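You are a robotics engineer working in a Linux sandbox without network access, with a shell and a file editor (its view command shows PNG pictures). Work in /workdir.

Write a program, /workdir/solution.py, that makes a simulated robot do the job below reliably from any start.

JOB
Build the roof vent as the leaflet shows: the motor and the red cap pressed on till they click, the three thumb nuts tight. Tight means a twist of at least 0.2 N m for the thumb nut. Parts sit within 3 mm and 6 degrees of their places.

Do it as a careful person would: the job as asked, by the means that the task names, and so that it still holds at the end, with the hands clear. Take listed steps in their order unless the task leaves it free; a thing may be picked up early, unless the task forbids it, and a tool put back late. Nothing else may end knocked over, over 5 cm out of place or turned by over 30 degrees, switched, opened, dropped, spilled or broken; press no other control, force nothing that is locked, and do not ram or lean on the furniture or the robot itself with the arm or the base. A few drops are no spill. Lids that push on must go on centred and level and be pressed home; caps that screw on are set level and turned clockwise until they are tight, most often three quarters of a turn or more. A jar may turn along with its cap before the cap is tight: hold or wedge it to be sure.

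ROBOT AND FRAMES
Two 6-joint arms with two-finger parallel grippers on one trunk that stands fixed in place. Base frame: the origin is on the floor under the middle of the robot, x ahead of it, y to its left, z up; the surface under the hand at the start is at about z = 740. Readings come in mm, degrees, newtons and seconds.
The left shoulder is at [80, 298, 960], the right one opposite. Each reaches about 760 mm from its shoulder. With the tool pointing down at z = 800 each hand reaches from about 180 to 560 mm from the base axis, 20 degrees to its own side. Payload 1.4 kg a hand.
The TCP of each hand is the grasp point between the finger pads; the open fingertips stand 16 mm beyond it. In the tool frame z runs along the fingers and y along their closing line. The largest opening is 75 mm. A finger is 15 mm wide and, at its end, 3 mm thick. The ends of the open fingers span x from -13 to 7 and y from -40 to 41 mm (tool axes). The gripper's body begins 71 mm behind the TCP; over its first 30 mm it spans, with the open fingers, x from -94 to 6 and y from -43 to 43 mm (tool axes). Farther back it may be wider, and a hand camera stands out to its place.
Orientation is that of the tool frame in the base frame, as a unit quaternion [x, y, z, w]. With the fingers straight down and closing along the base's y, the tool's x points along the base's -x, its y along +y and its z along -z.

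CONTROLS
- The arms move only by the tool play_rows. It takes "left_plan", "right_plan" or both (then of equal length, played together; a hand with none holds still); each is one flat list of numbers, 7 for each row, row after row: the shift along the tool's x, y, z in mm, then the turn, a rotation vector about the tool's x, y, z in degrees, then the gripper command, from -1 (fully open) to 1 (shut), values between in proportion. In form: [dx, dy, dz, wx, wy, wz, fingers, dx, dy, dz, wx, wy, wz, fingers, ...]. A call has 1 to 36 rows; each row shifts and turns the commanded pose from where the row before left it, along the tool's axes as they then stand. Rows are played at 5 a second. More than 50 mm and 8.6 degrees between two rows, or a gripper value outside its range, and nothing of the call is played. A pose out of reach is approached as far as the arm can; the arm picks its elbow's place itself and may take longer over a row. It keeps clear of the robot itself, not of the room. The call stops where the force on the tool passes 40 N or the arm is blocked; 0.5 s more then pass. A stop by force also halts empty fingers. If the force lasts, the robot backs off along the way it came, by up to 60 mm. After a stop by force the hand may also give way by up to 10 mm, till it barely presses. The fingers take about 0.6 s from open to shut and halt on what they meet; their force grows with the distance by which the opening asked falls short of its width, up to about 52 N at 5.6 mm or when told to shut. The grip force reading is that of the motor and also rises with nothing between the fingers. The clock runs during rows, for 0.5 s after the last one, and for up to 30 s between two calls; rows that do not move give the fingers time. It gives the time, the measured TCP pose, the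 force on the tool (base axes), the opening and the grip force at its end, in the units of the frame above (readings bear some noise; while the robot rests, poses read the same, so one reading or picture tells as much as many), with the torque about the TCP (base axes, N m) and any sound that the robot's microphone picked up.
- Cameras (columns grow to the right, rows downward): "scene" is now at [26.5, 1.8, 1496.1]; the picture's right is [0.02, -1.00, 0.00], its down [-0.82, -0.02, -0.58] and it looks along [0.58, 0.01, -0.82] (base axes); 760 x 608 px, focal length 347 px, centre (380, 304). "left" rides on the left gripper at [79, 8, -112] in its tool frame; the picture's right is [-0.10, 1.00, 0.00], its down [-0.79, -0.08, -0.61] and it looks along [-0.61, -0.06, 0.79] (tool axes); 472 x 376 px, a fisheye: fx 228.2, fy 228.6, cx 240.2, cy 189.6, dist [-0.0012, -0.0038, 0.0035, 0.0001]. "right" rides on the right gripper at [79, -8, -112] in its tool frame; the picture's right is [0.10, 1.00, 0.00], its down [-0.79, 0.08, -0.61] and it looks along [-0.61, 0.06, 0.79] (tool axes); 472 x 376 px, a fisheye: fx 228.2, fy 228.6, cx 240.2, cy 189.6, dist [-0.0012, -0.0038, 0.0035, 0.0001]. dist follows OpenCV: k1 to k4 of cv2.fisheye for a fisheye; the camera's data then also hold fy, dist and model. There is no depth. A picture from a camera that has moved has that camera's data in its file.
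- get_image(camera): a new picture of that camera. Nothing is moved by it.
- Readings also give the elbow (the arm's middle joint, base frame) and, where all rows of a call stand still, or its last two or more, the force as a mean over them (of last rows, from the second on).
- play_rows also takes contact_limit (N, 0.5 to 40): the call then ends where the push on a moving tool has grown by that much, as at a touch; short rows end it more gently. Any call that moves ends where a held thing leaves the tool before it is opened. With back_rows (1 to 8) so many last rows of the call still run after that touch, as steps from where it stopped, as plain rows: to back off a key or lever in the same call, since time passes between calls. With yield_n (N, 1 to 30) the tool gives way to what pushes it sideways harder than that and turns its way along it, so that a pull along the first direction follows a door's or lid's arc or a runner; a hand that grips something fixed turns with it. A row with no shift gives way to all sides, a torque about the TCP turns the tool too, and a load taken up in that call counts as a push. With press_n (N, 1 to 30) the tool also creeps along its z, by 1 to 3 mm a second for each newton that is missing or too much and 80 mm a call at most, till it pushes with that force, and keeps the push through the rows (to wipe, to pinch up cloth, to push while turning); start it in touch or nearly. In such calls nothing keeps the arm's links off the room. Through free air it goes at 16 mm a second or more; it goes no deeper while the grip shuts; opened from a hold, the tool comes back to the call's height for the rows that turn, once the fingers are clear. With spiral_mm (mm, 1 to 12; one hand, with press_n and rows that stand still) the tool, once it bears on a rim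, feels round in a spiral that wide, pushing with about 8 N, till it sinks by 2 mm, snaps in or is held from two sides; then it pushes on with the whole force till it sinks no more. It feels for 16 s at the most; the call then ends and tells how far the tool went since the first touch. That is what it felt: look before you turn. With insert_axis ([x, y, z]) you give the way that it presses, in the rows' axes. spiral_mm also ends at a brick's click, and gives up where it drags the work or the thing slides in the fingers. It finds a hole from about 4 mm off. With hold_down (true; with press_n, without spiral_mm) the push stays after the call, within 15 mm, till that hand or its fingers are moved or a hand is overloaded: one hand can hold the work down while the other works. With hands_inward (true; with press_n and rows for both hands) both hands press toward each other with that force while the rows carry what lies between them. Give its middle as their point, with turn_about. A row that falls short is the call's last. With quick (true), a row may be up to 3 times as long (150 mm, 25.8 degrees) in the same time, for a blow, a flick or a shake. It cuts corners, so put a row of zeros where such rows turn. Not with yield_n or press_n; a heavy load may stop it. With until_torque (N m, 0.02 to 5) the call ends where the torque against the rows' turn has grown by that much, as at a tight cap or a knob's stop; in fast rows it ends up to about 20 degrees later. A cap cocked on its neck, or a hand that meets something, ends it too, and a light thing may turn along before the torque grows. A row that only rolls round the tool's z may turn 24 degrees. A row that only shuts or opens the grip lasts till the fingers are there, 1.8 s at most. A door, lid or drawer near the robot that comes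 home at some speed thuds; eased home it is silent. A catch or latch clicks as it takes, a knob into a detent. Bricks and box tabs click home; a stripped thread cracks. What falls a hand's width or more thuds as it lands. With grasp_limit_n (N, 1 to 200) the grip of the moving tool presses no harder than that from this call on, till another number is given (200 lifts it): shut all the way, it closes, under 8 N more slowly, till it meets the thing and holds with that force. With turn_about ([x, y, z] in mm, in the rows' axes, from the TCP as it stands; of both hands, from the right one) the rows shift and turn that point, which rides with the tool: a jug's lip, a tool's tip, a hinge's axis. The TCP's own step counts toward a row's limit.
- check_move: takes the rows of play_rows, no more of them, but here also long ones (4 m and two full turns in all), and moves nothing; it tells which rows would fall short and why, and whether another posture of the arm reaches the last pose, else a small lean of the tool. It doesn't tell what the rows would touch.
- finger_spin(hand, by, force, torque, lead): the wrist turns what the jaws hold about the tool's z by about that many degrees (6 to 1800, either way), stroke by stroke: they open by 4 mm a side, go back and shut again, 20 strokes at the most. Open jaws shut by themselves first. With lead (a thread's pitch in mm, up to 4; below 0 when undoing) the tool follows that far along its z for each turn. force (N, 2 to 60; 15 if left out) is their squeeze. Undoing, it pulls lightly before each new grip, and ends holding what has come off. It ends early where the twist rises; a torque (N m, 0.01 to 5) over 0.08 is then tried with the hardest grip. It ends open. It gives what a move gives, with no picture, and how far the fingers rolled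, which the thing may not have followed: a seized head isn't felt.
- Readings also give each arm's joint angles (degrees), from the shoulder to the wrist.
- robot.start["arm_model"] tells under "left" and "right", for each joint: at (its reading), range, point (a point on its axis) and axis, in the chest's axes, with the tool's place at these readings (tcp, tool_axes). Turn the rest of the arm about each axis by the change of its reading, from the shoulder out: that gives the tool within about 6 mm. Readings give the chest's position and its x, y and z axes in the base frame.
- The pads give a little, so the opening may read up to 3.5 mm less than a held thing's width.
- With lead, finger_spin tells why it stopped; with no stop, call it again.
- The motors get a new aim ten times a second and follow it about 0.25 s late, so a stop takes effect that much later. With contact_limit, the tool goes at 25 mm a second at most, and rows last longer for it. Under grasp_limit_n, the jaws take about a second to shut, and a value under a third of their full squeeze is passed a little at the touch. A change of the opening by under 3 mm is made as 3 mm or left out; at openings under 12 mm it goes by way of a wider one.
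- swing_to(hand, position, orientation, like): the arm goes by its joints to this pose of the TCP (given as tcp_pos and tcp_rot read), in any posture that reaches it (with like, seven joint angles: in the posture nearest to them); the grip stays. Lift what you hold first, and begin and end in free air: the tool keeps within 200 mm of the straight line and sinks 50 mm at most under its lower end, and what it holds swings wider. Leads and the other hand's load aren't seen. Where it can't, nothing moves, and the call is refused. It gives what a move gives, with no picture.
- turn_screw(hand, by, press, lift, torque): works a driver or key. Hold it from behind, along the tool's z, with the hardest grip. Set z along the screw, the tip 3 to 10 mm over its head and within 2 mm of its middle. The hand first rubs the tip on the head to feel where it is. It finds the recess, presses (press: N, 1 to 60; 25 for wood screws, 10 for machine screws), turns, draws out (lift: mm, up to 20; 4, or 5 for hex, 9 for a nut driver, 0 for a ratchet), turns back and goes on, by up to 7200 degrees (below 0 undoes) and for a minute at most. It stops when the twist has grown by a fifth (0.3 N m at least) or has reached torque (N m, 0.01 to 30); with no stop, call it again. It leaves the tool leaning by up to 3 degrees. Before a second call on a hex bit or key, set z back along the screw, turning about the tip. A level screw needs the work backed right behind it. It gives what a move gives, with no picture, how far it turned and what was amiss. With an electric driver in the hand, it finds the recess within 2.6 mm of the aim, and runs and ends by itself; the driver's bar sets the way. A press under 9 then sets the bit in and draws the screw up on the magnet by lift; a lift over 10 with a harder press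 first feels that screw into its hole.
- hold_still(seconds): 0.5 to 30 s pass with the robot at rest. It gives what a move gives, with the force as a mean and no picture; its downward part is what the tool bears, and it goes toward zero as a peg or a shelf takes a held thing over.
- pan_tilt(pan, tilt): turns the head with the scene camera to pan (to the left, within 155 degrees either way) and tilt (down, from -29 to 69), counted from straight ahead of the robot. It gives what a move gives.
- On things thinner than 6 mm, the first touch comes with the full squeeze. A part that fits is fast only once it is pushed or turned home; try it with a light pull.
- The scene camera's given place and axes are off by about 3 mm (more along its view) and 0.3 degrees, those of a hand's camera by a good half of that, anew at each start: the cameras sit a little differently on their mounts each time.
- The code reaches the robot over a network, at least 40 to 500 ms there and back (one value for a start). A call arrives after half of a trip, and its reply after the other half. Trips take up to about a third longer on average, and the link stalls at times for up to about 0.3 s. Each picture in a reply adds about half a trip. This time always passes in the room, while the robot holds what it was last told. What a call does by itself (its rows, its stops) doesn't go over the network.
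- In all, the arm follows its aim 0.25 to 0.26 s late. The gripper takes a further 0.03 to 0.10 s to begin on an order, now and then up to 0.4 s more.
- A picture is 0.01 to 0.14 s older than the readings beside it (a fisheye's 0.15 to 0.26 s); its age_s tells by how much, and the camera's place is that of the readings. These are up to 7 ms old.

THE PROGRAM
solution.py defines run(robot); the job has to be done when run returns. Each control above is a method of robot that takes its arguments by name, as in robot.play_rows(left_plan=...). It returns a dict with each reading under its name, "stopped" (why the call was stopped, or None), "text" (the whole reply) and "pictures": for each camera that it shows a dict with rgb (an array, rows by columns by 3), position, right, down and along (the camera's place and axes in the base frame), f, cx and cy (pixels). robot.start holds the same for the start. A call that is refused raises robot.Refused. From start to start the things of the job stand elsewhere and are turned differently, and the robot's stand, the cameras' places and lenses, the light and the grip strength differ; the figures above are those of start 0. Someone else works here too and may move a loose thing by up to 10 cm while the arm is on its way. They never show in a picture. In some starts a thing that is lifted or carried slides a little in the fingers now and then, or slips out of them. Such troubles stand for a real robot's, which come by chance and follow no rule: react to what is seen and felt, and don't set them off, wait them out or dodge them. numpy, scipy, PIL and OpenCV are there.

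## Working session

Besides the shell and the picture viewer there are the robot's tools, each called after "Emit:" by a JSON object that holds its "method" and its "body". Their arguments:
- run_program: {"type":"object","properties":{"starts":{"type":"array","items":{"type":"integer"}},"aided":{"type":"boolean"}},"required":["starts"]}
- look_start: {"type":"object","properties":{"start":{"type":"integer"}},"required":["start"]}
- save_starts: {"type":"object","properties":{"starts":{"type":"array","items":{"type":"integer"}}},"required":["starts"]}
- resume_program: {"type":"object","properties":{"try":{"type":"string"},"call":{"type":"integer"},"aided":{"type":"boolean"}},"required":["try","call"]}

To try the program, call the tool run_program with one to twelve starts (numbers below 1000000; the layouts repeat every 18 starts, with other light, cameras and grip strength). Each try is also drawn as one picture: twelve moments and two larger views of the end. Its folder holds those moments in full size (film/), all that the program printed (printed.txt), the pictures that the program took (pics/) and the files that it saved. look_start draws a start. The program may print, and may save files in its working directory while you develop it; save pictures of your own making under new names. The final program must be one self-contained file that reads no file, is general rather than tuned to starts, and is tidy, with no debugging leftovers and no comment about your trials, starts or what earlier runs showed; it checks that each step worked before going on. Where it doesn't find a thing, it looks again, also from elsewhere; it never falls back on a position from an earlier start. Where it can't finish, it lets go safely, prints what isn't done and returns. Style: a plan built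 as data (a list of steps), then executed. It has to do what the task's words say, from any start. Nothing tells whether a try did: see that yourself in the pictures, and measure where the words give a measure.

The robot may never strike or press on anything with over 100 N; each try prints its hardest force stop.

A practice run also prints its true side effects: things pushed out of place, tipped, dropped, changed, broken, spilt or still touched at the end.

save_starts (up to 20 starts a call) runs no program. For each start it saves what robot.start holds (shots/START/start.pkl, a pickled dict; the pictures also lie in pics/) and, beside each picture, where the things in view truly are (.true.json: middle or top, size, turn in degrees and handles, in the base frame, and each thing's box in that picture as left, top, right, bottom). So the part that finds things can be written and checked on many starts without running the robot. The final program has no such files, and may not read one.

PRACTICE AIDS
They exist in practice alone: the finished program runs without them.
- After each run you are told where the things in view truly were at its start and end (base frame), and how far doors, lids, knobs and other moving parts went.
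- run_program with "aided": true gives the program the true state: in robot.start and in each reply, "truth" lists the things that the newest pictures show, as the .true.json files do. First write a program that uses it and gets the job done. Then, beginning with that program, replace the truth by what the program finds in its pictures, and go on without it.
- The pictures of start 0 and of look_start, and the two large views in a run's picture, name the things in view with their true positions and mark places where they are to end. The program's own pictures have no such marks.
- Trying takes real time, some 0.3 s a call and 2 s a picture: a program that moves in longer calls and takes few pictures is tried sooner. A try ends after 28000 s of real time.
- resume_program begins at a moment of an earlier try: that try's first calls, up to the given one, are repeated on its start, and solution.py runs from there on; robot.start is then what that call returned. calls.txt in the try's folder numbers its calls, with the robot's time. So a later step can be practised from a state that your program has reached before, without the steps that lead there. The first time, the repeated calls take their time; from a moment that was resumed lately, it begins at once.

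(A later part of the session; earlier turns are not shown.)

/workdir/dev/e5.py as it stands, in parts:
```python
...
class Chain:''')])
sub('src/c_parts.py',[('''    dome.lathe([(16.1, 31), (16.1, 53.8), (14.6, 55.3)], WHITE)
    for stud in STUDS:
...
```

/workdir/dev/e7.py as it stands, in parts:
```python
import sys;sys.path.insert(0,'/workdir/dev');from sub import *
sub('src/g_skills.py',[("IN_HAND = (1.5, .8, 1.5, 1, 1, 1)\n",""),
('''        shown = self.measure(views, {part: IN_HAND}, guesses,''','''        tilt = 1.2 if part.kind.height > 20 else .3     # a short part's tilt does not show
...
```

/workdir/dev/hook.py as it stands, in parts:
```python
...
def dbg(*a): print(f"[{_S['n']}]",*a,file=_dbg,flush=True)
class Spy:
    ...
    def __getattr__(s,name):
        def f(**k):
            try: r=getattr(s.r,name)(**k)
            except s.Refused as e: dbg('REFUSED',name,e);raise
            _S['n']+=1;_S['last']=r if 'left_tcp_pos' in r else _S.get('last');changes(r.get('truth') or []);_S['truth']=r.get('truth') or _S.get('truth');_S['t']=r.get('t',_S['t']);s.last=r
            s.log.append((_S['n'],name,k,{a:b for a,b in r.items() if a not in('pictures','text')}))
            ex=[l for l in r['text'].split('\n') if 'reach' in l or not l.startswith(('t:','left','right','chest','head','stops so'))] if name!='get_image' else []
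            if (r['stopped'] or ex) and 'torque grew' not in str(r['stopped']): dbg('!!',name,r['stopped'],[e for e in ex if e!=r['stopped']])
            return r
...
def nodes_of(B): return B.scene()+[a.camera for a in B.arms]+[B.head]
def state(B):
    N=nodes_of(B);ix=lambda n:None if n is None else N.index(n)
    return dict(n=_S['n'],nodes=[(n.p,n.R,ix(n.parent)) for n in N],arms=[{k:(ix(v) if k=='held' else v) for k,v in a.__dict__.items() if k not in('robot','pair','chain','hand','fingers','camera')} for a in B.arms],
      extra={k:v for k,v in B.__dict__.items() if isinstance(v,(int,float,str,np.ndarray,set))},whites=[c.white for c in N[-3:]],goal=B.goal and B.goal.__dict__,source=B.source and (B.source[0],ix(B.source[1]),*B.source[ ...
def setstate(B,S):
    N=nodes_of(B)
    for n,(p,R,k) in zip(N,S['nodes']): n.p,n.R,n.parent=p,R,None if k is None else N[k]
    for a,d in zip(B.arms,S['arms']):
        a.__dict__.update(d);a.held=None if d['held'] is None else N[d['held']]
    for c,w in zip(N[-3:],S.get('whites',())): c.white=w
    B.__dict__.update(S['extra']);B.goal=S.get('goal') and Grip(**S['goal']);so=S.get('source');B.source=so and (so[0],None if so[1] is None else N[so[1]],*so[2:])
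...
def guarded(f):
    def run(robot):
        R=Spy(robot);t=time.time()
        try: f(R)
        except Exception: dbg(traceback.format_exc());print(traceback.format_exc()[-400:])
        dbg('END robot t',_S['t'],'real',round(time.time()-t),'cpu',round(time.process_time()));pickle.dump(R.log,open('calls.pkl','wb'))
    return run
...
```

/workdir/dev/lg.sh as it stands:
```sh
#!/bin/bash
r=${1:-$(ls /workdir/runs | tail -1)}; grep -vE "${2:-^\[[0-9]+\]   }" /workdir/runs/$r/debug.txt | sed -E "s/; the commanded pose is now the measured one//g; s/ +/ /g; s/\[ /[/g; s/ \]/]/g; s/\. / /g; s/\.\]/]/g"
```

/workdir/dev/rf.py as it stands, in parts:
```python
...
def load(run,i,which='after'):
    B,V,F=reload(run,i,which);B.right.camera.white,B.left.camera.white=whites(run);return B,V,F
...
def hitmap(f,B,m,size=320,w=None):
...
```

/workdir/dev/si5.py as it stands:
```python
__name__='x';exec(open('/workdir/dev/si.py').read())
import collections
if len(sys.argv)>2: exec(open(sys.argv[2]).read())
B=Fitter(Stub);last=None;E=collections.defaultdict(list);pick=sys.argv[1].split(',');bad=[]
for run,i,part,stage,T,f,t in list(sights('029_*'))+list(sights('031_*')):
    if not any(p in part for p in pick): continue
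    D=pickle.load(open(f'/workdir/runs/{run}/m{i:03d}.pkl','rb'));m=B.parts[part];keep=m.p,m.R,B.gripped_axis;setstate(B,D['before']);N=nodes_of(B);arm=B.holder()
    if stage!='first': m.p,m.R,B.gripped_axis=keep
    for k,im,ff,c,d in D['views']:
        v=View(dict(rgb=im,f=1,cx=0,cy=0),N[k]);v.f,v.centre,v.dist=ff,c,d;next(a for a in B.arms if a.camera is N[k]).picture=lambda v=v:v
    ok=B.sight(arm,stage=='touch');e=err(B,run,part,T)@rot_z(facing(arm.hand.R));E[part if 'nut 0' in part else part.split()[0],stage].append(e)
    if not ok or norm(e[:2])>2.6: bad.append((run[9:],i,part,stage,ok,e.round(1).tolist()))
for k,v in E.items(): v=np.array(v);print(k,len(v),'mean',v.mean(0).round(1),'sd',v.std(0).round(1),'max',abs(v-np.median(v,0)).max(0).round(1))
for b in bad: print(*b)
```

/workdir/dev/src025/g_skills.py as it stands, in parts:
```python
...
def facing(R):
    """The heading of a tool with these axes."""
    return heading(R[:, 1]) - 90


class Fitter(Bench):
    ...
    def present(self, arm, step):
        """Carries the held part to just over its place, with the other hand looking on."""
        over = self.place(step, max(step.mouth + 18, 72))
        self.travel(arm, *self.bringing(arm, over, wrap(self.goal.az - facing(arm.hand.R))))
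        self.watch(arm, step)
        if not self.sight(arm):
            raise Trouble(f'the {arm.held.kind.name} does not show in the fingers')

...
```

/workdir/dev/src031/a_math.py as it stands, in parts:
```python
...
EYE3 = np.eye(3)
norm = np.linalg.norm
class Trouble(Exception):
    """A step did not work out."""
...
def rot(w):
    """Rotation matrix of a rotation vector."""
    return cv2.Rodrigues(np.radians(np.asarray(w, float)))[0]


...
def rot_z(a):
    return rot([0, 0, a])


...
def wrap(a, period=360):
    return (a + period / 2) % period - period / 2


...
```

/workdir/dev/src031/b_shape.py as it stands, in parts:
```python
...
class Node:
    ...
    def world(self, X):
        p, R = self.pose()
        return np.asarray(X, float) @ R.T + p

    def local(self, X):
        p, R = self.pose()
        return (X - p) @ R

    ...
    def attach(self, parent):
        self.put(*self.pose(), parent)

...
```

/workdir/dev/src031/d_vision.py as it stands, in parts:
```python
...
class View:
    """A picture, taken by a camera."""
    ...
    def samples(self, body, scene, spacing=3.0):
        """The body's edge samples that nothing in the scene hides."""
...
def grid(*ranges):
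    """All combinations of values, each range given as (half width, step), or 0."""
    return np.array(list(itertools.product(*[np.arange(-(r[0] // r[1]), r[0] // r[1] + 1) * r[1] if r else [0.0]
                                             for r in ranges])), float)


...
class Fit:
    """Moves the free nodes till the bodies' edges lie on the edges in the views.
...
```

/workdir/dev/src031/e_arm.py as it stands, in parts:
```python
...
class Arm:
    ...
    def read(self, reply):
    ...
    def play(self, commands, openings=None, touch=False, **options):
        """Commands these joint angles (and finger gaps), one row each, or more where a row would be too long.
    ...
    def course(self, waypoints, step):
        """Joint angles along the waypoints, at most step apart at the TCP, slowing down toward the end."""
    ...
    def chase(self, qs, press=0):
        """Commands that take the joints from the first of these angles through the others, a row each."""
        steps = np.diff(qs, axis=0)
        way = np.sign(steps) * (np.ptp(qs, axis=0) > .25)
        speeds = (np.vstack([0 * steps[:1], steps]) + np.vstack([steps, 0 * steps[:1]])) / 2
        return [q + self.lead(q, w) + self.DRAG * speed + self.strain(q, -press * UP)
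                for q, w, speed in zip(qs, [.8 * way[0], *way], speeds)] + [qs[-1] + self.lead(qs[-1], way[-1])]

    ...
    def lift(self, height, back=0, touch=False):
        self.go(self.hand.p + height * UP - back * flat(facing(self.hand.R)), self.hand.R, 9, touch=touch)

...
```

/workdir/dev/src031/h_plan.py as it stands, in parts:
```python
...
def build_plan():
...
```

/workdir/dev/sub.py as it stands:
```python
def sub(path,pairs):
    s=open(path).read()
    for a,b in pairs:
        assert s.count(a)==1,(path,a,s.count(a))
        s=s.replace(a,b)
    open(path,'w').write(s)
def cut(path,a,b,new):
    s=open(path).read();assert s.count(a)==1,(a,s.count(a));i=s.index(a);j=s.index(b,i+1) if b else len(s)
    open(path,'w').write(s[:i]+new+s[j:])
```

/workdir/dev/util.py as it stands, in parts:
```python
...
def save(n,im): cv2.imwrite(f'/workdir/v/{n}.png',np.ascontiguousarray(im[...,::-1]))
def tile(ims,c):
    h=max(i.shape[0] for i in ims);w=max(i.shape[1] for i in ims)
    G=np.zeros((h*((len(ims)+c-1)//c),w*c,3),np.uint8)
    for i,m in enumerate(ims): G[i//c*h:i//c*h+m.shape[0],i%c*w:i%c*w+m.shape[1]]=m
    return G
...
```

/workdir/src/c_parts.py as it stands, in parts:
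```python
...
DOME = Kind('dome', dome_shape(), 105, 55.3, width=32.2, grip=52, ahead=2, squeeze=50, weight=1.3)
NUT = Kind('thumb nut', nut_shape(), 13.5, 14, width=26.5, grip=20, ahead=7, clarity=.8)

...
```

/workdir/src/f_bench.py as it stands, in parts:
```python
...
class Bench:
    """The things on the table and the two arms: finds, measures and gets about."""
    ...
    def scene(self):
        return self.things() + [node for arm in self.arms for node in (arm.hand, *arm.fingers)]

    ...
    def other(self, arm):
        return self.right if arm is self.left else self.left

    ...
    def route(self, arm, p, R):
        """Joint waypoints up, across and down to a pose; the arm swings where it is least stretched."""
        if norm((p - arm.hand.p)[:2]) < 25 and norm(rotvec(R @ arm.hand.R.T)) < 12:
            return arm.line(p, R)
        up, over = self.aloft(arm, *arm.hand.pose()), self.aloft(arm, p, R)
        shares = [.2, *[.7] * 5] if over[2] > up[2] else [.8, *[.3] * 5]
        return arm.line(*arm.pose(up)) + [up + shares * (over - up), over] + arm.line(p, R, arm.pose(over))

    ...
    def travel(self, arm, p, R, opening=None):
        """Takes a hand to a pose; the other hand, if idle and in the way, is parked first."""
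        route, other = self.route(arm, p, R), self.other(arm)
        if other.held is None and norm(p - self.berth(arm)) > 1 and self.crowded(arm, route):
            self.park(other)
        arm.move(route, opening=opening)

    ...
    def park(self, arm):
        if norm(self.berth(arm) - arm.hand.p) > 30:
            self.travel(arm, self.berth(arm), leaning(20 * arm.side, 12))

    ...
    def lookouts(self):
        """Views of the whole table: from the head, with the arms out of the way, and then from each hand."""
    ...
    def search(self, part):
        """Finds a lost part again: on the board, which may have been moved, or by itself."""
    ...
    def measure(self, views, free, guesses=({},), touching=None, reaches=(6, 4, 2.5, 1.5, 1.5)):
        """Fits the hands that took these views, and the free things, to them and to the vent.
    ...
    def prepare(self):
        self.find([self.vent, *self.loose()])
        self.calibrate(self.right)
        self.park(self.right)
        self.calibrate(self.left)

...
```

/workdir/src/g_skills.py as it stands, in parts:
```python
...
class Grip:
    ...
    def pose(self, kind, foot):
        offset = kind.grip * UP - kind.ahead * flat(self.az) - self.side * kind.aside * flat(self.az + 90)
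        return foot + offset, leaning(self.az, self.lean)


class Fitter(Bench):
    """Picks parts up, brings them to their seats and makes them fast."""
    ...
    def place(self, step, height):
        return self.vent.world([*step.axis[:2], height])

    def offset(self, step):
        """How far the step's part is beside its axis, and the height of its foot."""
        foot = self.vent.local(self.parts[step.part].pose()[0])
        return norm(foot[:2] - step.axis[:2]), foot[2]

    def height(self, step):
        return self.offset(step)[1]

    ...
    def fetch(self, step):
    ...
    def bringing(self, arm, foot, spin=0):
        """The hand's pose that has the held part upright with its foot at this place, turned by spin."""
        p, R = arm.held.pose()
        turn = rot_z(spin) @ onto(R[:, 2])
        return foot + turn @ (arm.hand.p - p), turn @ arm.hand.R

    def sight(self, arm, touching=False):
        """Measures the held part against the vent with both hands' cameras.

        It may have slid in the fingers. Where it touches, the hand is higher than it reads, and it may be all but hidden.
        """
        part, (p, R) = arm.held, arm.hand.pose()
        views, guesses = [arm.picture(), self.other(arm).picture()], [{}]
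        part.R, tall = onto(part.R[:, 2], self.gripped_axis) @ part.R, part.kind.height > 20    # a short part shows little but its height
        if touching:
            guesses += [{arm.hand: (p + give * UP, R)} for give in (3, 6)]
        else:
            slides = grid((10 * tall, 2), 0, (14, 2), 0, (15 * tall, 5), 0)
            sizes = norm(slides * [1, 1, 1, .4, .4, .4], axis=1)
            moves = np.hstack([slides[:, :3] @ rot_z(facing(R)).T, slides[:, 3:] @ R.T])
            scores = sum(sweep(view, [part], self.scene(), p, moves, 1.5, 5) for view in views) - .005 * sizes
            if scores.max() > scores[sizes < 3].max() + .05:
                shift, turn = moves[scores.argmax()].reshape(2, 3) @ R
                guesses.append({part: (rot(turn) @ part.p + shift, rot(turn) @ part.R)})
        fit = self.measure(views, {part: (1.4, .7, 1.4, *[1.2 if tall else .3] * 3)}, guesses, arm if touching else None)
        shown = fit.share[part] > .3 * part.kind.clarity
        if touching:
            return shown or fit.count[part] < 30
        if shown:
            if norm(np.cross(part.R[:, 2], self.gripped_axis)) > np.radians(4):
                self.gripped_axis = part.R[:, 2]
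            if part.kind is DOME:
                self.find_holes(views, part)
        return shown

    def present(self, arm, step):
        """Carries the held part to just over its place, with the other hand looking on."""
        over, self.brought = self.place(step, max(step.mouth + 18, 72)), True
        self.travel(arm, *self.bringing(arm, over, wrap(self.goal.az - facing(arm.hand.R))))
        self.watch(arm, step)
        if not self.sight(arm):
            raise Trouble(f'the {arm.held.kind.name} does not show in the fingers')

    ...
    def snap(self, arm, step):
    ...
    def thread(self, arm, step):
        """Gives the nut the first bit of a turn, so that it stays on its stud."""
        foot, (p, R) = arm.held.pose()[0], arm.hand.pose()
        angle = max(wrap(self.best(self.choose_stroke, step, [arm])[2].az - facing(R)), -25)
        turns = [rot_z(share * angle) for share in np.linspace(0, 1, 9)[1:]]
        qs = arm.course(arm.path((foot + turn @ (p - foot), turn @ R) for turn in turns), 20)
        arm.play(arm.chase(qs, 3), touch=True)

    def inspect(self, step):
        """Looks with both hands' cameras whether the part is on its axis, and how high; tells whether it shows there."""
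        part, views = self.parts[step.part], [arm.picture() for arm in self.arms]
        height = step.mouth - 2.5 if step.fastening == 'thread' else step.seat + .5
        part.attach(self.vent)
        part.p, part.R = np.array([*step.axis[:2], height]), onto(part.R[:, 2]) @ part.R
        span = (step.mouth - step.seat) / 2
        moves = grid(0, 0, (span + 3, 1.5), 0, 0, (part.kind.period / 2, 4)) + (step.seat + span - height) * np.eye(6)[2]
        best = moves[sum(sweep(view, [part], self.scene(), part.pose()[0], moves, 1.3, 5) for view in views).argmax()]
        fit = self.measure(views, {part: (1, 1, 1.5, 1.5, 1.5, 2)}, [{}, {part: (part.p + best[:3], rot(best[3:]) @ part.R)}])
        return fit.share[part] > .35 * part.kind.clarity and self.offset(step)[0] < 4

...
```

```bash
cd /workdir; cat /tmp/bash_jobs.1000/3f61a3bd56c9/stdout /tmp/bash_jobs.1000/3f61a3bd56c9/stderr; dev/lg.sh 032_start149 | cut -c1-200 | grep -v "\] M[0-9]"
```

```text
('motor', 'first') 24 mean [-0.1  0.3  1.1] sd [0.5 0.4 1.2] max [1.7 0.8 5.7]
('motor', 'align') 36 mean [-0.3  0.1  1.1] sd [0.9 0.4 1.9] max [3.1 0.8 7.9]
('motor', 'touch') 25 mean [-0.5  0.1  1. ] sd [1.  0.4 1.8] max [2.1 1.6 8.3]
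('wheel', 'first') 24 mean [ 0.6 -0.5 -0.3] sd [0.5 0.4 0.4] max [1.  1.  0.8]
('wheel', 'align') 29 mean [ 0.7 -0.5 -0.3] sd [0.4 0.4 0.4] max [1.2 0.9 1.1]
('wheel', 'touch') 24 mean [ 0.6 -0.6 -0.3] sd [0.4 0.4 0.2] max [0.9 1.4 0.6]
('cap', 'first') 24 mean [ 1.1 -0.  -0.6] sd [0.9 0.3 0.3] max [2.6 0.6 0.6]
('cap', 'align') 37 mean [ 0.8 -0.1 -0.7] sd [0.6 0.3 0.3] max [1.7 0.6 0.6]
('cap', 'touch') 33 mean [ 0.7  0.1 -0.5] sd [0.5 0.3 0.3] max [1.2 1.  0.7]
('nut 0', 'first') 24 mean [ 0.4  0.2 -0.9] sd [0.9 0.5 0.4] max [2.6 1.4 1. ]
('nut 0', 'align') 43 mean [ 0.7  0.6 -1.2] sd [0.9 0.7 0.6] max [3.  1.6 1.6]
('nut 0', 'touch') 33 mean [ 1.   0.4 -1.2] sd [0.7 0.5 0.5] max [1.9 1.5 1.3]
('nut', 'first') 44 mean [ 0.5 -0.2 -0.4] sd [0.6 0.5 0.4] max [1.5 1.1 0.8]
('nut', 'align') 49 mean [ 0.7 -0.2 -0.5] sd [0.6 0.5 0.4] max [1.5 1.4 1.1]
('nut', 'touch') 44 mean [ 0.5 -0.3 -0.2] sd [0.6 0.5 0.3] max [1.4 0.9 1.2]
139 12 motor touch True [-2.6, 0.2, 1.7]
139 69 nut 0 align False [1.0, 0.7, -1.5]
139 75 nut 0 touch True [2.6, 0.3, -1.8]
139 81 nut 0 align False [0.7, -0.5, -1.8]
141 25 cap first True [2.8, -0.5, -0.7]
156 25 cap first True [3.5, -0.3, -1.2]
('screen', 'first') 24 mean [ 0.3  0.4 -0.6] sd [0.4 0.5 0.4] max [0.8 1.  1.1]
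('screen', 'align') 35 mean [ 0.5  0.1 -0.3] sd [0.5 0.5 0.7] max [1.1 1.2 2.8]
('screen', 'touch') 24 mean [ 0.5  0.3 -0.4] sd [0.5 0.6 0.9] max [1.  1.4 3.5]
('sleeve', 'first') 71 mean [ 0.2 -0.1 -1.1] sd [0.7 0.6 0.5] max [2.1 1.7 1.3]
('sleeve', 'align') 89 mean [ 0.3 -0.1 -1. ] sd [0.6 0.5 0.5] max [1.6 1.3 1.4]
('sleeve', 'touch') 71 mean [ 0.6 -0.  -0.9] sd [0.5 0.6 0.4] max [1.6 1.4 1.1]
('dome', 'first') 24 mean [ 0.2 -0.3 -0.8] sd [0.4 0.5 0.4] max [0.9 1.7 0.7]
('dome', 'align') 27 mean [ 0.2 -0.4 -1. ] sd [0.4 0.7 0.4] max [0.8 1.6 1. ]
('dome', 'touch') 24 mean [ 0.4 -0.1 -1.1] sd [0.3 0.4 0.4] max [0.8 1.2 1.1]
[287] stroke l 30 [(-3, 53, 1), (-51, 53, 1)]
[287] grips l 33 [(-21, 53, 1), (-21, 53, 1)]
[289] stroke l 30 [(-3, 53, 1), (-51, 53, 1)]
[289] grips l 33 [(-21, 53, 1), (-21, 53, 1)]
[295] jaws (0, 40, 7) gap 25.6 grip 32.6 F [0 0 0]
[301] sight foot [-2.6 2.2 130.9] ax [0.01 -0.02] F [-4 1 -1] gap 25.5 TRUE [654 2 139] y-60 t1 f131
[301] present foot [-2.6 2.2 130.9] ax [0.01 -0.02] F [-4 1 -1] gap 25.5 
[310] sight foot [5.7 -0.7 118.8] ax [0.01 -0.02] F [-6 2 -1] gap 25.4 TRUE [661 0 128] y-61 t1 f120
[320] sight foot [4.8 -1.3 117.4] ax [0.01 -0.01] F [0 0 -1] gap 25.4 TRUE [660 -1 126] y-61 t2 f117
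[320] align foot [4.8 -1.3 117.4] ax [0.01 -0.01] F [0 0 -1] gap 25.4 
[321] dip[1.6] foot [4.7 -1.3 117.1] ax [0.01 -0.01] F [1 0 0] gap 25.4 
[322] push[3] foot [5.2 -0.6 116.9] ax [0.01 -0.01] F [0 0 0] gap 25.4 
[324] sight foot [5.4 -1.5 117.3] ax [0.01 -0] F [0 0 0] gap 25.4 TRUE [660 -1 126] y-61 t2 f117
[326] PULL off 3 rise [4.4 -1 13.5] F [1 -1 -2] strain [0 -4.2 -0.9 -2.8 0.2 -0] TRUE [664 -3 137] y-61 t1 f130
[331] sight foot [0.7 1 123.1] ax [-0 0] F [0 0 -1] gap 25.4 TRUE [656 1 131] y-61 t2 f123
[331] align foot [0.7 1 123.1] ax [-0 0] F [0 0 -1] gap 25.4 
[332] dip[7.3] foot [0.4 2.2 118.4] ax [0 -0] F [1 0 -1] gap 25.4 
[333] wiggle[] foot [-0.9 0.5 113.2] ax [0.01 -0] F [-3 1 5] gap 25.3 
[335] sight foot [0.3 -0.1 115.3] ax [0.01 0] F [-3 1 5] gap 25.3 TRUE [656 0 123] y-62 t0 f116
[337] PULL unturned 3 rise [0.7 0.3 4.3] F [2 -1 -3] strain [0 -4.2 -0.9 -2.8 0.2 -0] TRUE [657 0 130] y-62 t1 f122
[339] PULL unturned 6 rise [14.5 -5.8 56.3] F [2 -2 0] strain [0 -5.5 -1.8 -5.6 0.3 -0] TRUE [672 -9 184] y-62 t8 f173
[351] sight foot [-0.3 0.4 120.4] ax [-0 0] F [-2 1 -2] gap 25.3 TRUE [656 0 128] y-62 t0 f121
[351] align foot [-0.3 0.4 120.4] ax [-0 0] F [-2 1 -2] gap 25.3 
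[352] dip[4.6] foot [-0.4 0 115.6] ax [0 -0] F [-1 0 -1] gap 25.3 
[353] wiggle[] foot [-1.1 0.4 113.3] ax [0 -0] F [-2 1 6] gap 25.3 
[355] sight foot [0.1 -0 115.1] ax [-0 -0] F [-2 1 6] gap 25.3 TRUE [656 0 123] y-62 t0 f116
[355] stroke l 30 [(-3, 53, 1), (-51, 53, 1)]
[356] thread foot [0.4 1.9 114.2] ax [-0 -0] F [-3 0 -1] gap 25.3 
[358] PULL turned 3 rise [0 -2 3.9] F [7 -3 -4] strain [0 -4.2 -0.9 -2.7 -0.4 -0] TRUE [656 0 123] y-87 t0 f116
[359] !! play_rows stopped in row 5 (left hand): the arm was blocked []
[360] PULL turned 6 rise [-0.4 0.3 -2.4] F [2 -1 -4] strain [0 -5.5 -1.8 -5.5 -0.8 -0] TRUE [656 0 123] y-87 t0 f116
[362] !! play_rows stopped in row 6 (left hand): the arm was blocked []
[363] PULL turned 9 rise [0.2 0.5 0.2] F [4 -3 -4] strain [0 -6.9 -2.6 -8.2 -1.1 -0.1] TRUE [656 0 123] y-87 t0 f116
[365] sight foot [-0.2 0.4 115.3] ax [-0 -0] F [4 -3 -4] gap 25.3 TRUE [656 0 123] y-87 t0 f116
[365] END robot t 639.8 real 279 cpu 20
```

```bash
cd /workdir && python - <<'E'
exec(open('dev/sub.py').read())
sub('dev/si5.py',[("    if not any(p in part for p in pick): continue\n","    if not any(p in part for p in pick) or stage not in os.environ.get('ST','first align touch') or not re.search(os.environ.get('RUNS','.'),run): continue\n"),
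("norm(e[:2])>2.6:","norm(e[:2])>2.6 or abs(e[2])>2.5:")])
E
export OMP_NUM_THREADS=1 OPENBLAS_NUM_THREADS=1; time (ST=first python dev/si5.py motor > /tmp/a.txt & ST="first align" python dev/si5.py screen > /tmp/b.txt; wait); cat /tmp/a.txt /tmp/b.txt
```

```text
('motor', 'first') 24 mean [-0.1  0.3  1.1] sd [0.5 0.4 1.2] max [1.7 0.8 5.7]
147 10 motor first True [0.8, 0.1, 6.5]
('screen', 'first') 24 mean [ 0.3  0.4 -0.6] sd [0.4 0.5 0.4] max [0.8 1.  1.1]
('screen', 'align') 35 mean [ 0.5  0.1 -0.3] sd [0.5 0.5 0.7] max [1.1 1.2 2.8]
real	0m39.570s
user	0m50.595s
sys	0m0.691s
```

```bash
cd /workdir && export OMP_NUM_THREADS=1 OPENBLAS_NUM_THREADS=1; cat > /tmp/c.py <<'E'
_sw=sweep
def sweep(view,bodies,scene,p,moves,*a):
    s=_sw(view,bodies,scene,p,moves,*a);k=(abs(moves[:,:2]).max(1)<.1)&(abs(moves[:,3:]).max(1)<.1);print(s[k].round(2),moves[s.argmax()].round(),s.max().round(2));return s
_F=Fit.__init__
def init(s,views,bodies,scene,free,*a):
    _F(s,views,bodies,scene,free,*a);m=B.parts['motor'];print('fit',round(s.merit,1),round(s.share[m],2),s.count[m],m.pose()[0].round(1));globals().setdefault('I',[]).extend(hitmap(s,B,m,420));save('a',tile(I,4))
Fit.__init__=init
E
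RUNS=147 ST=first python dev/si5.py motor /tmp/c.py
```

```text
[0.25 0.23 0.18 0.17 0.27 0.43 0.21 0.17 0.22 0.27 0.25 0.21 0.22 0.18 0.21] [ 0.  0. -4.  0.  0.  0.] 0.43
[0.27 0.36 0.35 0.28 0.17 0.33 0.44 0.41 0.22 0.26 0.28 0.21 0.29 0.31 0.38] [ 0.  0. -2. 10. 11. -0.] 0.51
fit 89.9 0.5 176 [573.5  -0.9 816. ]
('motor', 'first') 1 mean [0.8 0.1 6.5] sd [0. 0. 0.] max [0. 0. 0.]
147 10 motor first True [0.8, 0.1, 6.5]
```

View /workdir/v/a.png

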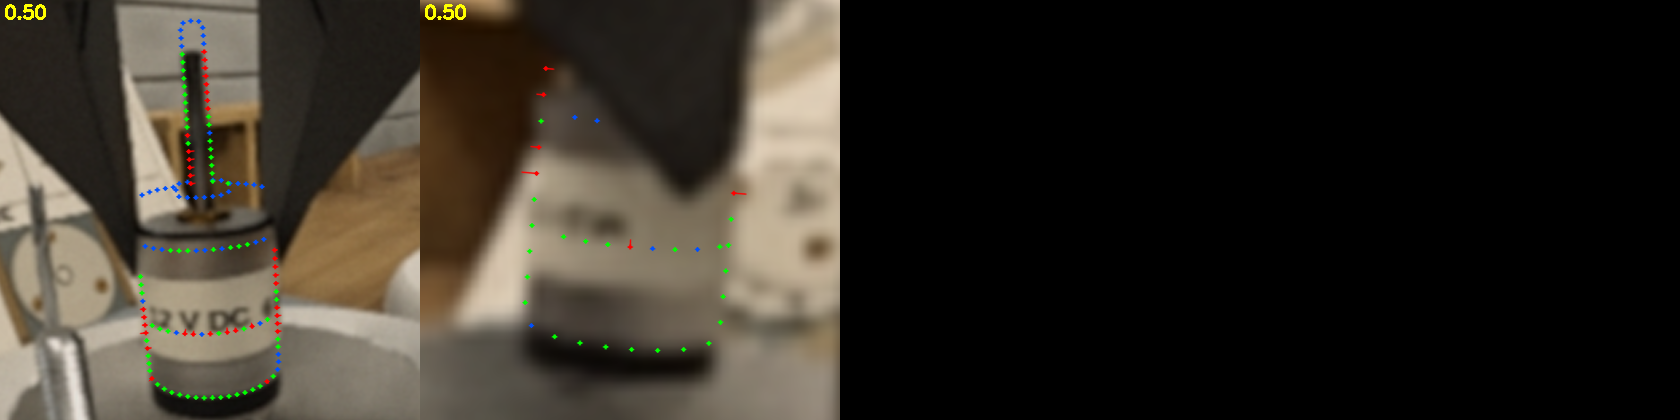

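```bash
cd /workdir && export OMP_NUM_THREADS=1 OPENBLAS_NUM_THREADS=1; python - <<'E'
exec(open('dev/sub.py').read())
cut('src/g_skills.py',"            slides = grid((10 * tall, 2)","        fit = self.measure(views, {part: (1.4","""            slides = grid((10 * tall, 2), 0, (14, 2), 0, (15 * tall, 5), 0)
            moves = np.hstack([slides[:, :3] @ rot_z(facing(R)).T, slides[:, 3:] @ R.T])
            scores = sum(sweep(view, [part], self.scene(), p, moves, 1.5, 5) for view in views)
            shift, turn = moves[(scores - .005 * norm(slides * [1, 1, 1, .4, .4, .4], axis=1)).argmax()].reshape(2, 3) @ R
            guesses.append({part: (rot(turn) @ part.p + shift, rot(turn) @ part.R)})
""")
sub('src/g_skills.py',[('''        """Gives the nut the first bit of a turn, so that it stays on its stud."""''','''        """Gives the nut the first bit of a turn, and tries with a light pull whether the thread has caught."""'''),
("""        arm.play(arm.chase(qs, 3), touch=True)
""","""        arm.play(arm.chase(qs, 3), touch=True)
        arm.lift(16, touch=True)
        if self.height(step) > step.mouth + 4:
            raise Trouble('the nut does not catch on its stud')
""")])
E
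sed -n '/def sight/,/def present/p' src/g_skills.py
cat > dev/in1.py <<'E'
__name__='x';exec(open('/workdir/dev/si.py').read())
import collections
B=Fitter(Stub);E=collections.defaultdict(list);P={s.part:s for s in build_plan()}
def use(run,i):
    D=pickle.load(open(f'/workdir/runs/{run}/m{i:03d}.pkl','rb'));setstate(B,D['before']);N=nodes_of(B)
    for k,im,ff,c,d in D['views']:
        v=View(dict(rgb=im,f=1,cx=0,cy=0),N[k]);v.f,v.centre,v.dist=ff,c,d;next(a for a in B.arms if a.camera is N[k]).picture=lambda v=v:v
_m=Bench.measure
def m(s,views,free,*a,**k):
    global fit,VV;VV=views;fit=_m(s,views,free,*a,**k);return fit
Bench.measure=m
def rec(tag,run,i,part):
    st=P[part];ok=B.inspect(st);n=B.parts[part]
    cnt=[len(v.samples(n,B.scene(),4)) for v in VV];sc=[sweep(v,[n],B.scene(),n.pose()[0],np.zeros((1,6)),1,4)[0] for v in VV]
    E[part.split()[0],tag].append((fit.share[n],np.dot(cnt,sc)/max(sum(cnt),1),fit.count[n],*B.offset(st),ok,run[9:],i))
for run in sorted(glob.glob('/workdir/runs/'+sys.argv[1])):
    run=run.split('/')[-1];L=open(f'/workdir/runs/{run}/debug.txt').read().split('\n')
    for j,l in enumerate(L):
        if ' INSPECT ' in l:
            part=re.search(r'INSPECT (.*?) (True|False)',l)[1];i=int(re.search(r'\] M(\d+) ',L[j-1])[1]);T=re.search(r'TRUE \[(.*?)\].* t(\d+)',l)
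            use(run,i);good=T and norm(np.array(T[1].split(),float)[:2]-B.place(P[part],0)[:2])<9 and int(T[2])<10
            if i>84 and not good and 'nut' in part: continue
            rec('there' if good else 'absent',run,i,part)
            nxt={'motor':'wheel','wheel':'cap','cap':'screen','sleeve 0':'sleeve 1','sleeve 1':'sleeve 2','screen':'sleeve 0','sleeve 2':'dome','nut 0':'nut 1','nut 1':'nut 2','dome':'nut 0'}.get(part)
            if nxt and good and B.parts[nxt].parent is not B.vent: use(run,i);rec('absent',run,i,nxt)
pickle.dump(dict(E),open(f'/tmp/in{sys.argv[2]}.pkl','wb'))
E
time (python dev/in1.py '029_*' a & python dev/in1.py '031_*' b; wait)
cat > dev/in2.py <<'E'
import pickle,numpy as np
A,B=[pickle.load(open(f'/tmp/in{k}.pkl','rb')) for k in 'ab']
for k in sorted(set(A)|set(B)):
    v=A.get(k,[])+B.get(k,[]);s=-1 if k[1]=='absent' else 1
    print(k,len(v),'ok',sum(x[5] for x in v),'share',[f'{x[0]:.2f}/{x[1]:.2f}/{x[2]}' for x in sorted(v,key=lambda x:s*x[0])[:4]],'score',[f'{x[1]:.2f}/{x[0]:.2f}/{x[2]}' for x in sorted(v,key=lambda x:s*x[1])[:4]],'med',np.median([x[:2] for x in v],0).round(2))
E
python dev/in2.py
```

```text
    def sight(self, arm, touching=False):
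        """Measures the held part against the vent with both hands' cameras.

        It may have slid in the fingers. Where it touches, the hand is higher than it reads, and it may be all but hidden.
        """
        part, (p, R) = arm.held, arm.hand.pose()
        views, guesses = [arm.picture(), self.other(arm).picture()], [{}]
        part.R, tall = onto(part.R[:, 2], self.gripped_axis) @ part.R, part.kind.height > 20    # a short part shows little but its height
        if touching:
            guesses += [{arm.hand: (p + give * UP, R)} for give in (3, 6)]
        else:
            slides = grid((10 * tall, 2), 0, (14, 2), 0, (15 * tall, 5), 0)
            moves = np.hstack([slides[:, :3] @ rot_z(facing(R)).T, slides[:, 3:] @ R.T])
            scores = sum(sweep(view, [part], self.scene(), p, moves, 1.5, 5) for view in views)
            shift, turn = moves[(scores - .005 * norm(slides * [1, 1, 1, .4, .4, .4], axis=1)).argmax()].reshape(2, 3) @ R
            guesses.append({part: (rot(turn) @ part.p + shift, rot(turn) @ part.R)})
        fit = self.measure(views, {part: (1.4, .7, 1.4, *[1.2 if tall else .3] * 3)}, guesses, arm if touching else None)
        shown = fit.share[part] > .3 * part.kind.clarity
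        if touching:
            return shown or fit.count[part] < 30
        if shown:
            if norm(np.cross(part.R[:, 2], self.gripped_axis)) > np.radians(4):
                self.gripped_axis = part.R[:, 2]
            if part.kind is DOME:
                self.find_holes(views, part)
        return shown

    def present(self, arm, step):
('cap', 'absent') 26 ok 2 share ['0.98/0.95/49', '0.92/0.91/48', '0.00/0.00/31', '0.00/0.00/28'] score ['0.95/0.98/49', '0.91/0.92/48', '0.00/0.00/31', '0.00/0.00/28'] med [0. 0.]
('cap', 'there') 22 ok 22 share ['0.86/0.85/49', '0.89/0.90/45', '0.90/0.90/39', '0.90/0.87/39'] score ['0.82/0.91/47', '0.83/0.92/48', '0.84/0.90/40', '0.84/0.94/49'] med [0.92 0.9 ]
('dome', 'absent') 23 ok 2 share ['0.88/0.52/272', '0.87/0.59/268', '0.26/0.04/201', '0.26/0.07/195'] score ['0.59/0.87/268', '0.52/0.88/272', '0.07/0.26/195', '0.06/0.15/209'] med [0.2  0.05]
('dome', 'there') 22 ok 22 share ['0.81/0.54/276', '0.81/0.55/258', '0.82/0.51/267', '0.83/0.56/254'] score ['0.47/0.87/263', '0.50/0.86/259', '0.51/0.84/263', '0.51/0.82/267'] med [0.85 0.56]
('motor', 'absent') 2 ok 2 share ['0.65/0.18/133', '0.60/0.16/126'] score ['0.18/0.65/133', '0.16/0.60/126'] med [0.63 0.17]
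('motor', 'there') 22 ok 22 share ['0.52/0.20/143', '0.59/0.13/128', '0.59/0.18/121', '0.59/0.18/126'] score ['0.08/0.59/124', '0.13/0.59/128', '0.15/0.72/128', '0.16/0.68/124'] med [0.66 0.18]
('nut', 'absent') 72 ok 2 share ['0.57/0.57/60', '0.51/0.49/55', '0.24/0.21/59', '0.03/0.00/36'] score ['0.57/0.57/60', '0.49/0.51/55', '0.21/0.24/59', '0.00/0.03/36'] med [0. 0.]
('nut', 'there') 62 ok 62 share ['0.41/0.48/54', '0.44/0.46/55', '0.47/0.51/58', '0.47/0.47/53'] score ['0.45/0.47/53', '0.45/0.66/58', '0.46/0.44/55', '0.46/0.66/58'] med [0.58 0.54]
('screen', 'absent') 23 ok 10 share ['0.81/0.87/313', '0.41/0.11/317', '0.41/0.16/298', '0.39/0.15/297'] score ['0.87/0.81/313', '0.17/0.34/308', '0.16/0.41/298', '0.15/0.39/297'] med [0.35 0.12]
('screen', 'there') 23 ok 23 share ['0.68/0.89/327', '0.68/0.81/313', '0.70/0.82/321', '0.73/0.88/323'] score ['0.77/0.87/281', '0.78/0.78/315', '0.79/0.78/309', '0.81/0.77/308'] med [0.81 0.85]
('sleeve', 'absent') 75 ok 26 share ['0.99/0.73/76', '0.91/0.68/76', '0.89/0.50/37', '0.82/0.60/34'] score ['0.73/0.99/76', '0.70/0.78/72', '0.68/0.91/76', '0.63/0.81/69'] med [0.3  0.08]
('sleeve', 'there') 64 ok 64 share ['0.64/0.57/74', '0.68/0.68/72', '0.68/0.65/72', '0.70/0.63/69'] score ['0.37/0.76/38', '0.42/0.84/38', '0.43/0.74/35', '0.51/0.89/35'] med [0.85 0.63]
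('wheel', 'absent') 22 ok 0 share ['0.07/0.04/201', '0.07/0.05/202', '0.07/0.05/212', '0.06/0.04/208'] score ['0.05/0.07/212', '0.05/0.07/202', '0.04/0.05/212', '0.04/0.06/208'] med [0.02 0.01]
('wheel', 'there') 24 ok 24 share ['0.51/0.45/351', '0.52/0.46/363', '0.53/0.46/367', '0.53/0.48/361'] score ['0.43/0.53/373', '0.45/0.51/351', '0.45/0.55/379', '0.46/0.53/367'] med [0.56 0.48]
real	3m55.554s
user	7m9.117s
sys	0m0.805s
```

```bash
cd /workdir && python - <<'E'
import pickle,numpy as np
A,B=[pickle.load(open(f'/tmp/in{k}.pkl','rb')) for k in 'ab']
for k in (('sleeve','absent'),('nut','there')):
    v=A.get(k,[])+B.get(k,[]);s=-1 if k[1]=='absent' else 1
    print(k,[f'{x[0]:.2f}/{x[1]:.2f}/{x[2]}:{x[6]}' for x in sorted(v,key=lambda x:s*x[0])[:20 if s<0 else 8]])
E
```

```text
('sleeve', 'absent') ['0.99/0.73/76:138', '0.91/0.68/76:140', '0.89/0.50/37:142', '0.82/0.60/34:140', '0.81/0.63/69:140', '0.78/0.70/72:138', '0.76/0.56/79:160', '0.62/0.00/8:157', '0.59/0.36/27:137', '0.57/0.00/7:168', '0.56/0.47/39:139', '0.55/0.00/11:149', '0.51/0.47/35:152', '0.50/0.00/6:146', '0.50/0.00/8:151', '0.44/0.40/27:138', '0.44/0.25/63:150', '0.43/0.00/7:136', '0.42/0.56/40:146', '0.42/0.29/59:147']
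('nut', 'there') ['0.41/0.48/54:135', '0.44/0.46/55:147', '0.47/0.51/58:153', '0.47/0.47/53:135', '0.47/0.45/53:139', '0.48/0.49/56:148', '0.48/0.51/56:156', '0.49/0.47/55:161']
```

```bash
cd /workdir && export OMP_NUM_THREADS=1 OPENBLAS_NUM_THREADS=1; cat > dev/in3.py <<'E'
s=open('/workdir/dev/in1.py').read();exec(s[:s.index('for run in sorted(glob')])
A,C=[pickle.load(open(f'/tmp/in{k}.pkl','rb')) for k in 'ab'];ims=[]
v=sorted([('029',x) for x in A['sleeve','absent']]+[('031',x) for x in C['sleeve','absent']],key=lambda x:-x[1][1])[:14]
for r,x in v:
    run=f'{r}_start{x[6]}';L=open(f'/workdir/runs/{run}/debug.txt').read().split('\n');j=next(j for j,l in enumerate(L) if f'] M{x[7]} ' in l);part=re.search(r'INSPECT (.*?) (True|False)',L[j+1])[1]
    for p in (part,{'sleeve 0':'sleeve 1','sleeve 1':'sleeve 2','screen':'sleeve 0'}.get(part)):
        if p and 'sleeve' in p:
            use(run,x[7]);B.inspect(P[p])
            if abs(fit.share[B.parts[p]]-x[0])<.005:
                h=hitmap(fit,B,B.parts[p],240);ims+=[cv2.putText(h[0],f'{x[6]} {p[-1]} {p==part}',(4,230),0,.6,(255,255,0),2),h[-1]];break
save('a',tile(ims,8))
E
python dev/in3.py
```

```text
(no output)
```

View /workdir/v/a.png

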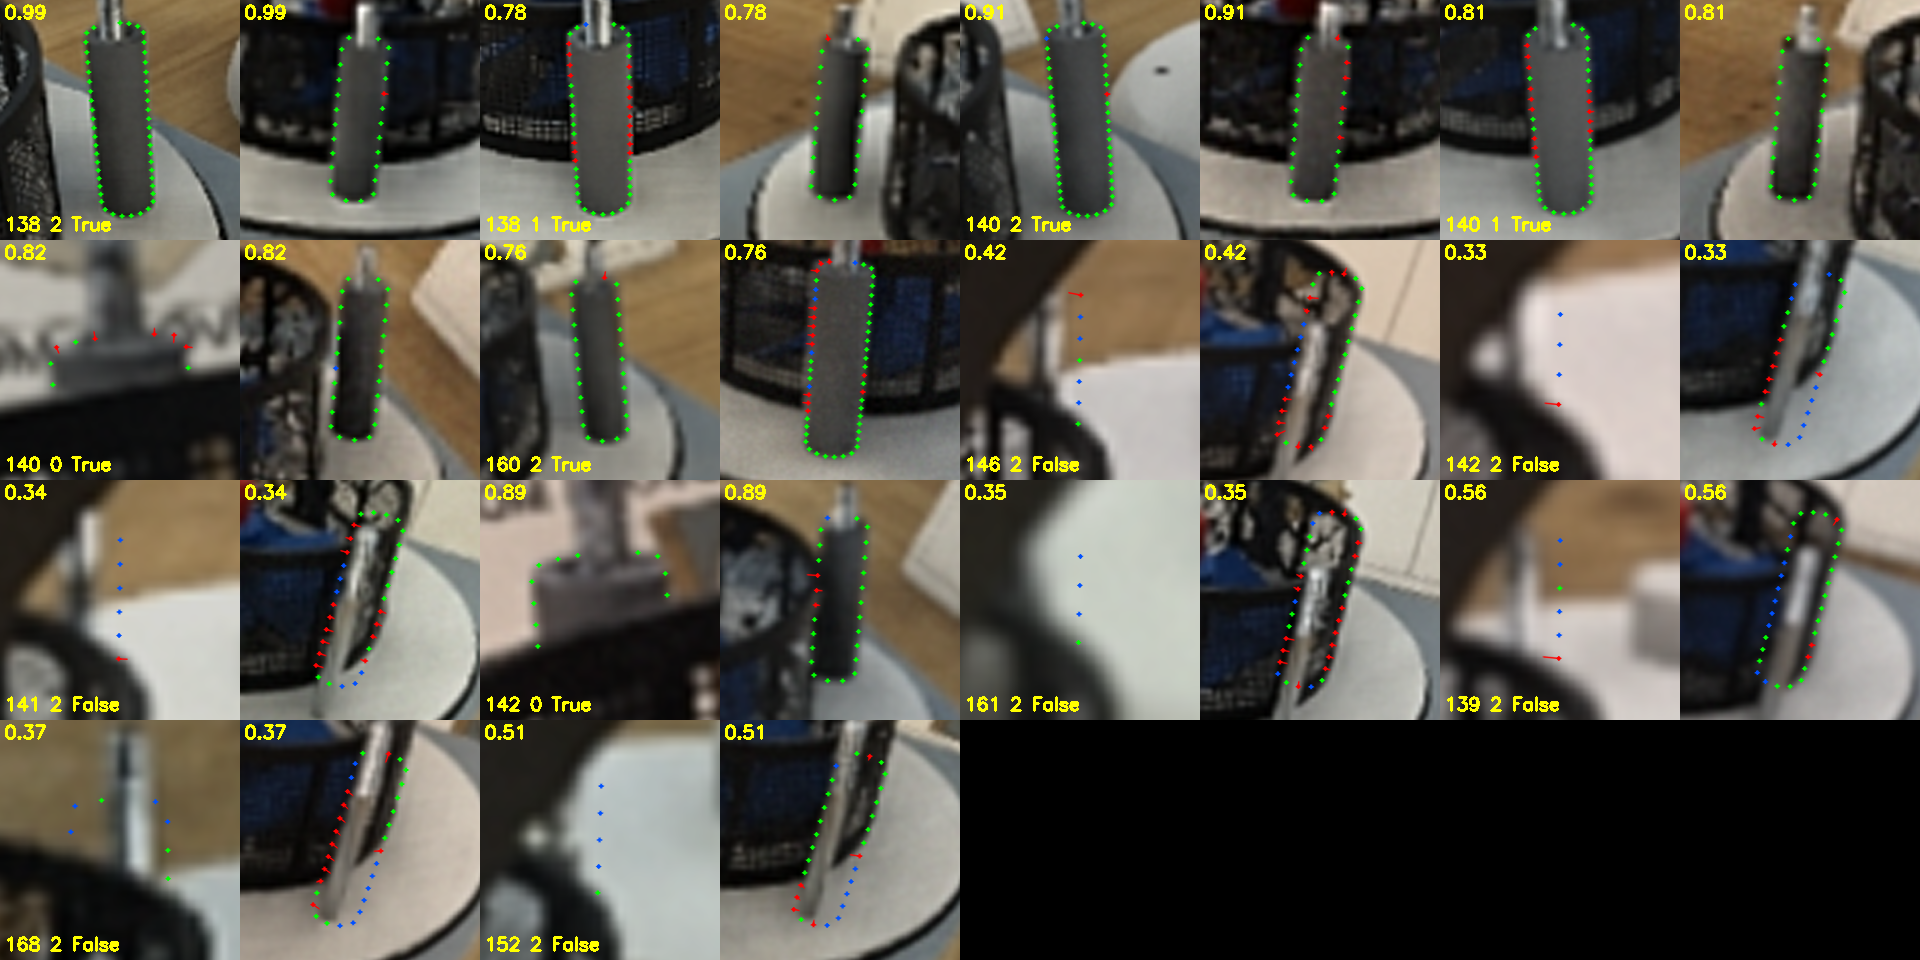

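```bash
cd /workdir && python - <<'E'
exec(open('dev/sub.py').read())
sub('src/g_skills.py',[("return fit.share[part] > .35 * part.kind.clarity and","return fit.share[part] > .6 * part.kind.clarity and"),
("""        over, self.brought = self.place(step, max(step.mouth + 18, 72)), True
        self.travel(arm, *self.bringing(arm, over, wrap(self.goal.az - facing(arm.hand.R))))
""","""        over = self.place(step, max(step.mouth + 18, 72))
        self.travel(arm, *self.bringing(arm, over, wrap(self.goal.az - facing(arm.hand.R))))
        self.brought = True
""")])
sub('src/c_parts.py',[("grip=20, ahead=7, clarity=.8)","grip=20, ahead=7, clarity=.6)")])
E
cat > dev/drop.py <<'E'
def run(robot):
    B=Fitter(robot);B.prepare();P={s.part:s for s in build_plan()};rng=np.random.default_rng(int(abs(robot.start['left_tcp_pos'][0])*10))
    names=[f'sleeve {rng.integers(3)}',f'nut {rng.integers(3)}','cap','motor'];rng.shuffle(names)
    for name in names+[['wheel','screen','dome'][rng.integers(3)]]:
        st=_S['step']=P[name];B.tried=[];part=B.parts[name];dbg('STEP',name)
        try: A=B.fetch(st)
        except Trouble as e:
            dbg('FAIL',e);continue
        p,R=B.bringing(A,B.place(st,max(st.mouth+18,72)),wrap(B.goal.az-facing(A.hand.R)));route=B.route(A,p,R);B.park(B.other(A))
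        C=A.chase(A.course(route,40));k=int(rng.integers(3,9));A.held=None;old=[t['centre'] for t in _S['truth']]
        A.play(C[:k+1],[0]*(k-1)+[part.kind.width+8]*2,touch=True);A.play([A.q]*8,touch=True);A.read(robot.hold_still(seconds=.5))
        part.attach(None);at=part.pose()[0];B.brought=False
        snap(B,f"drop{_S['n']}",trouble=('Lost','slipped'),step=name);part.p=np.array([0,0,0.])
        N=nodes_of(B);out=[];T=[]
        for j,v in enumerate(B.lookouts()):
            out.append((N.index(v.node),v.image.clip(0,255).astype(np.uint8),v.f,v.centre,v.dist,state(B)));T+=_S['truth']
            if j==2: break
        pickle.dump(dict(views=out,truth=T,name=name,at=at),open(f"d_{name.split()[0]}.pkl",'wb'))
        T=[t for t in T if name.split()[0] in t['name']];others=[o.world([0,0,o.kind.height/2]) for o in B.parts.values() if o.kind is part.kind and o is not part]
        t=max(T,key=lambda t:min([norm(o-t['centre']) for o in others]+[999])) if T else None
        dbg('DROP',name,'row',k,'from',at.round(),'to',t and (t['centre'],t['yaw'],t['tilt']),'board',t and B.board.local(np.array(t['centre'])).round())
        if t: part.p,part.R=np.array(t['centre'])-[0,0,part.kind.height/2],EYE3
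run=guarded(run)
E
dev/mk.sh dev/drop.py
```

```text
(no output)
```

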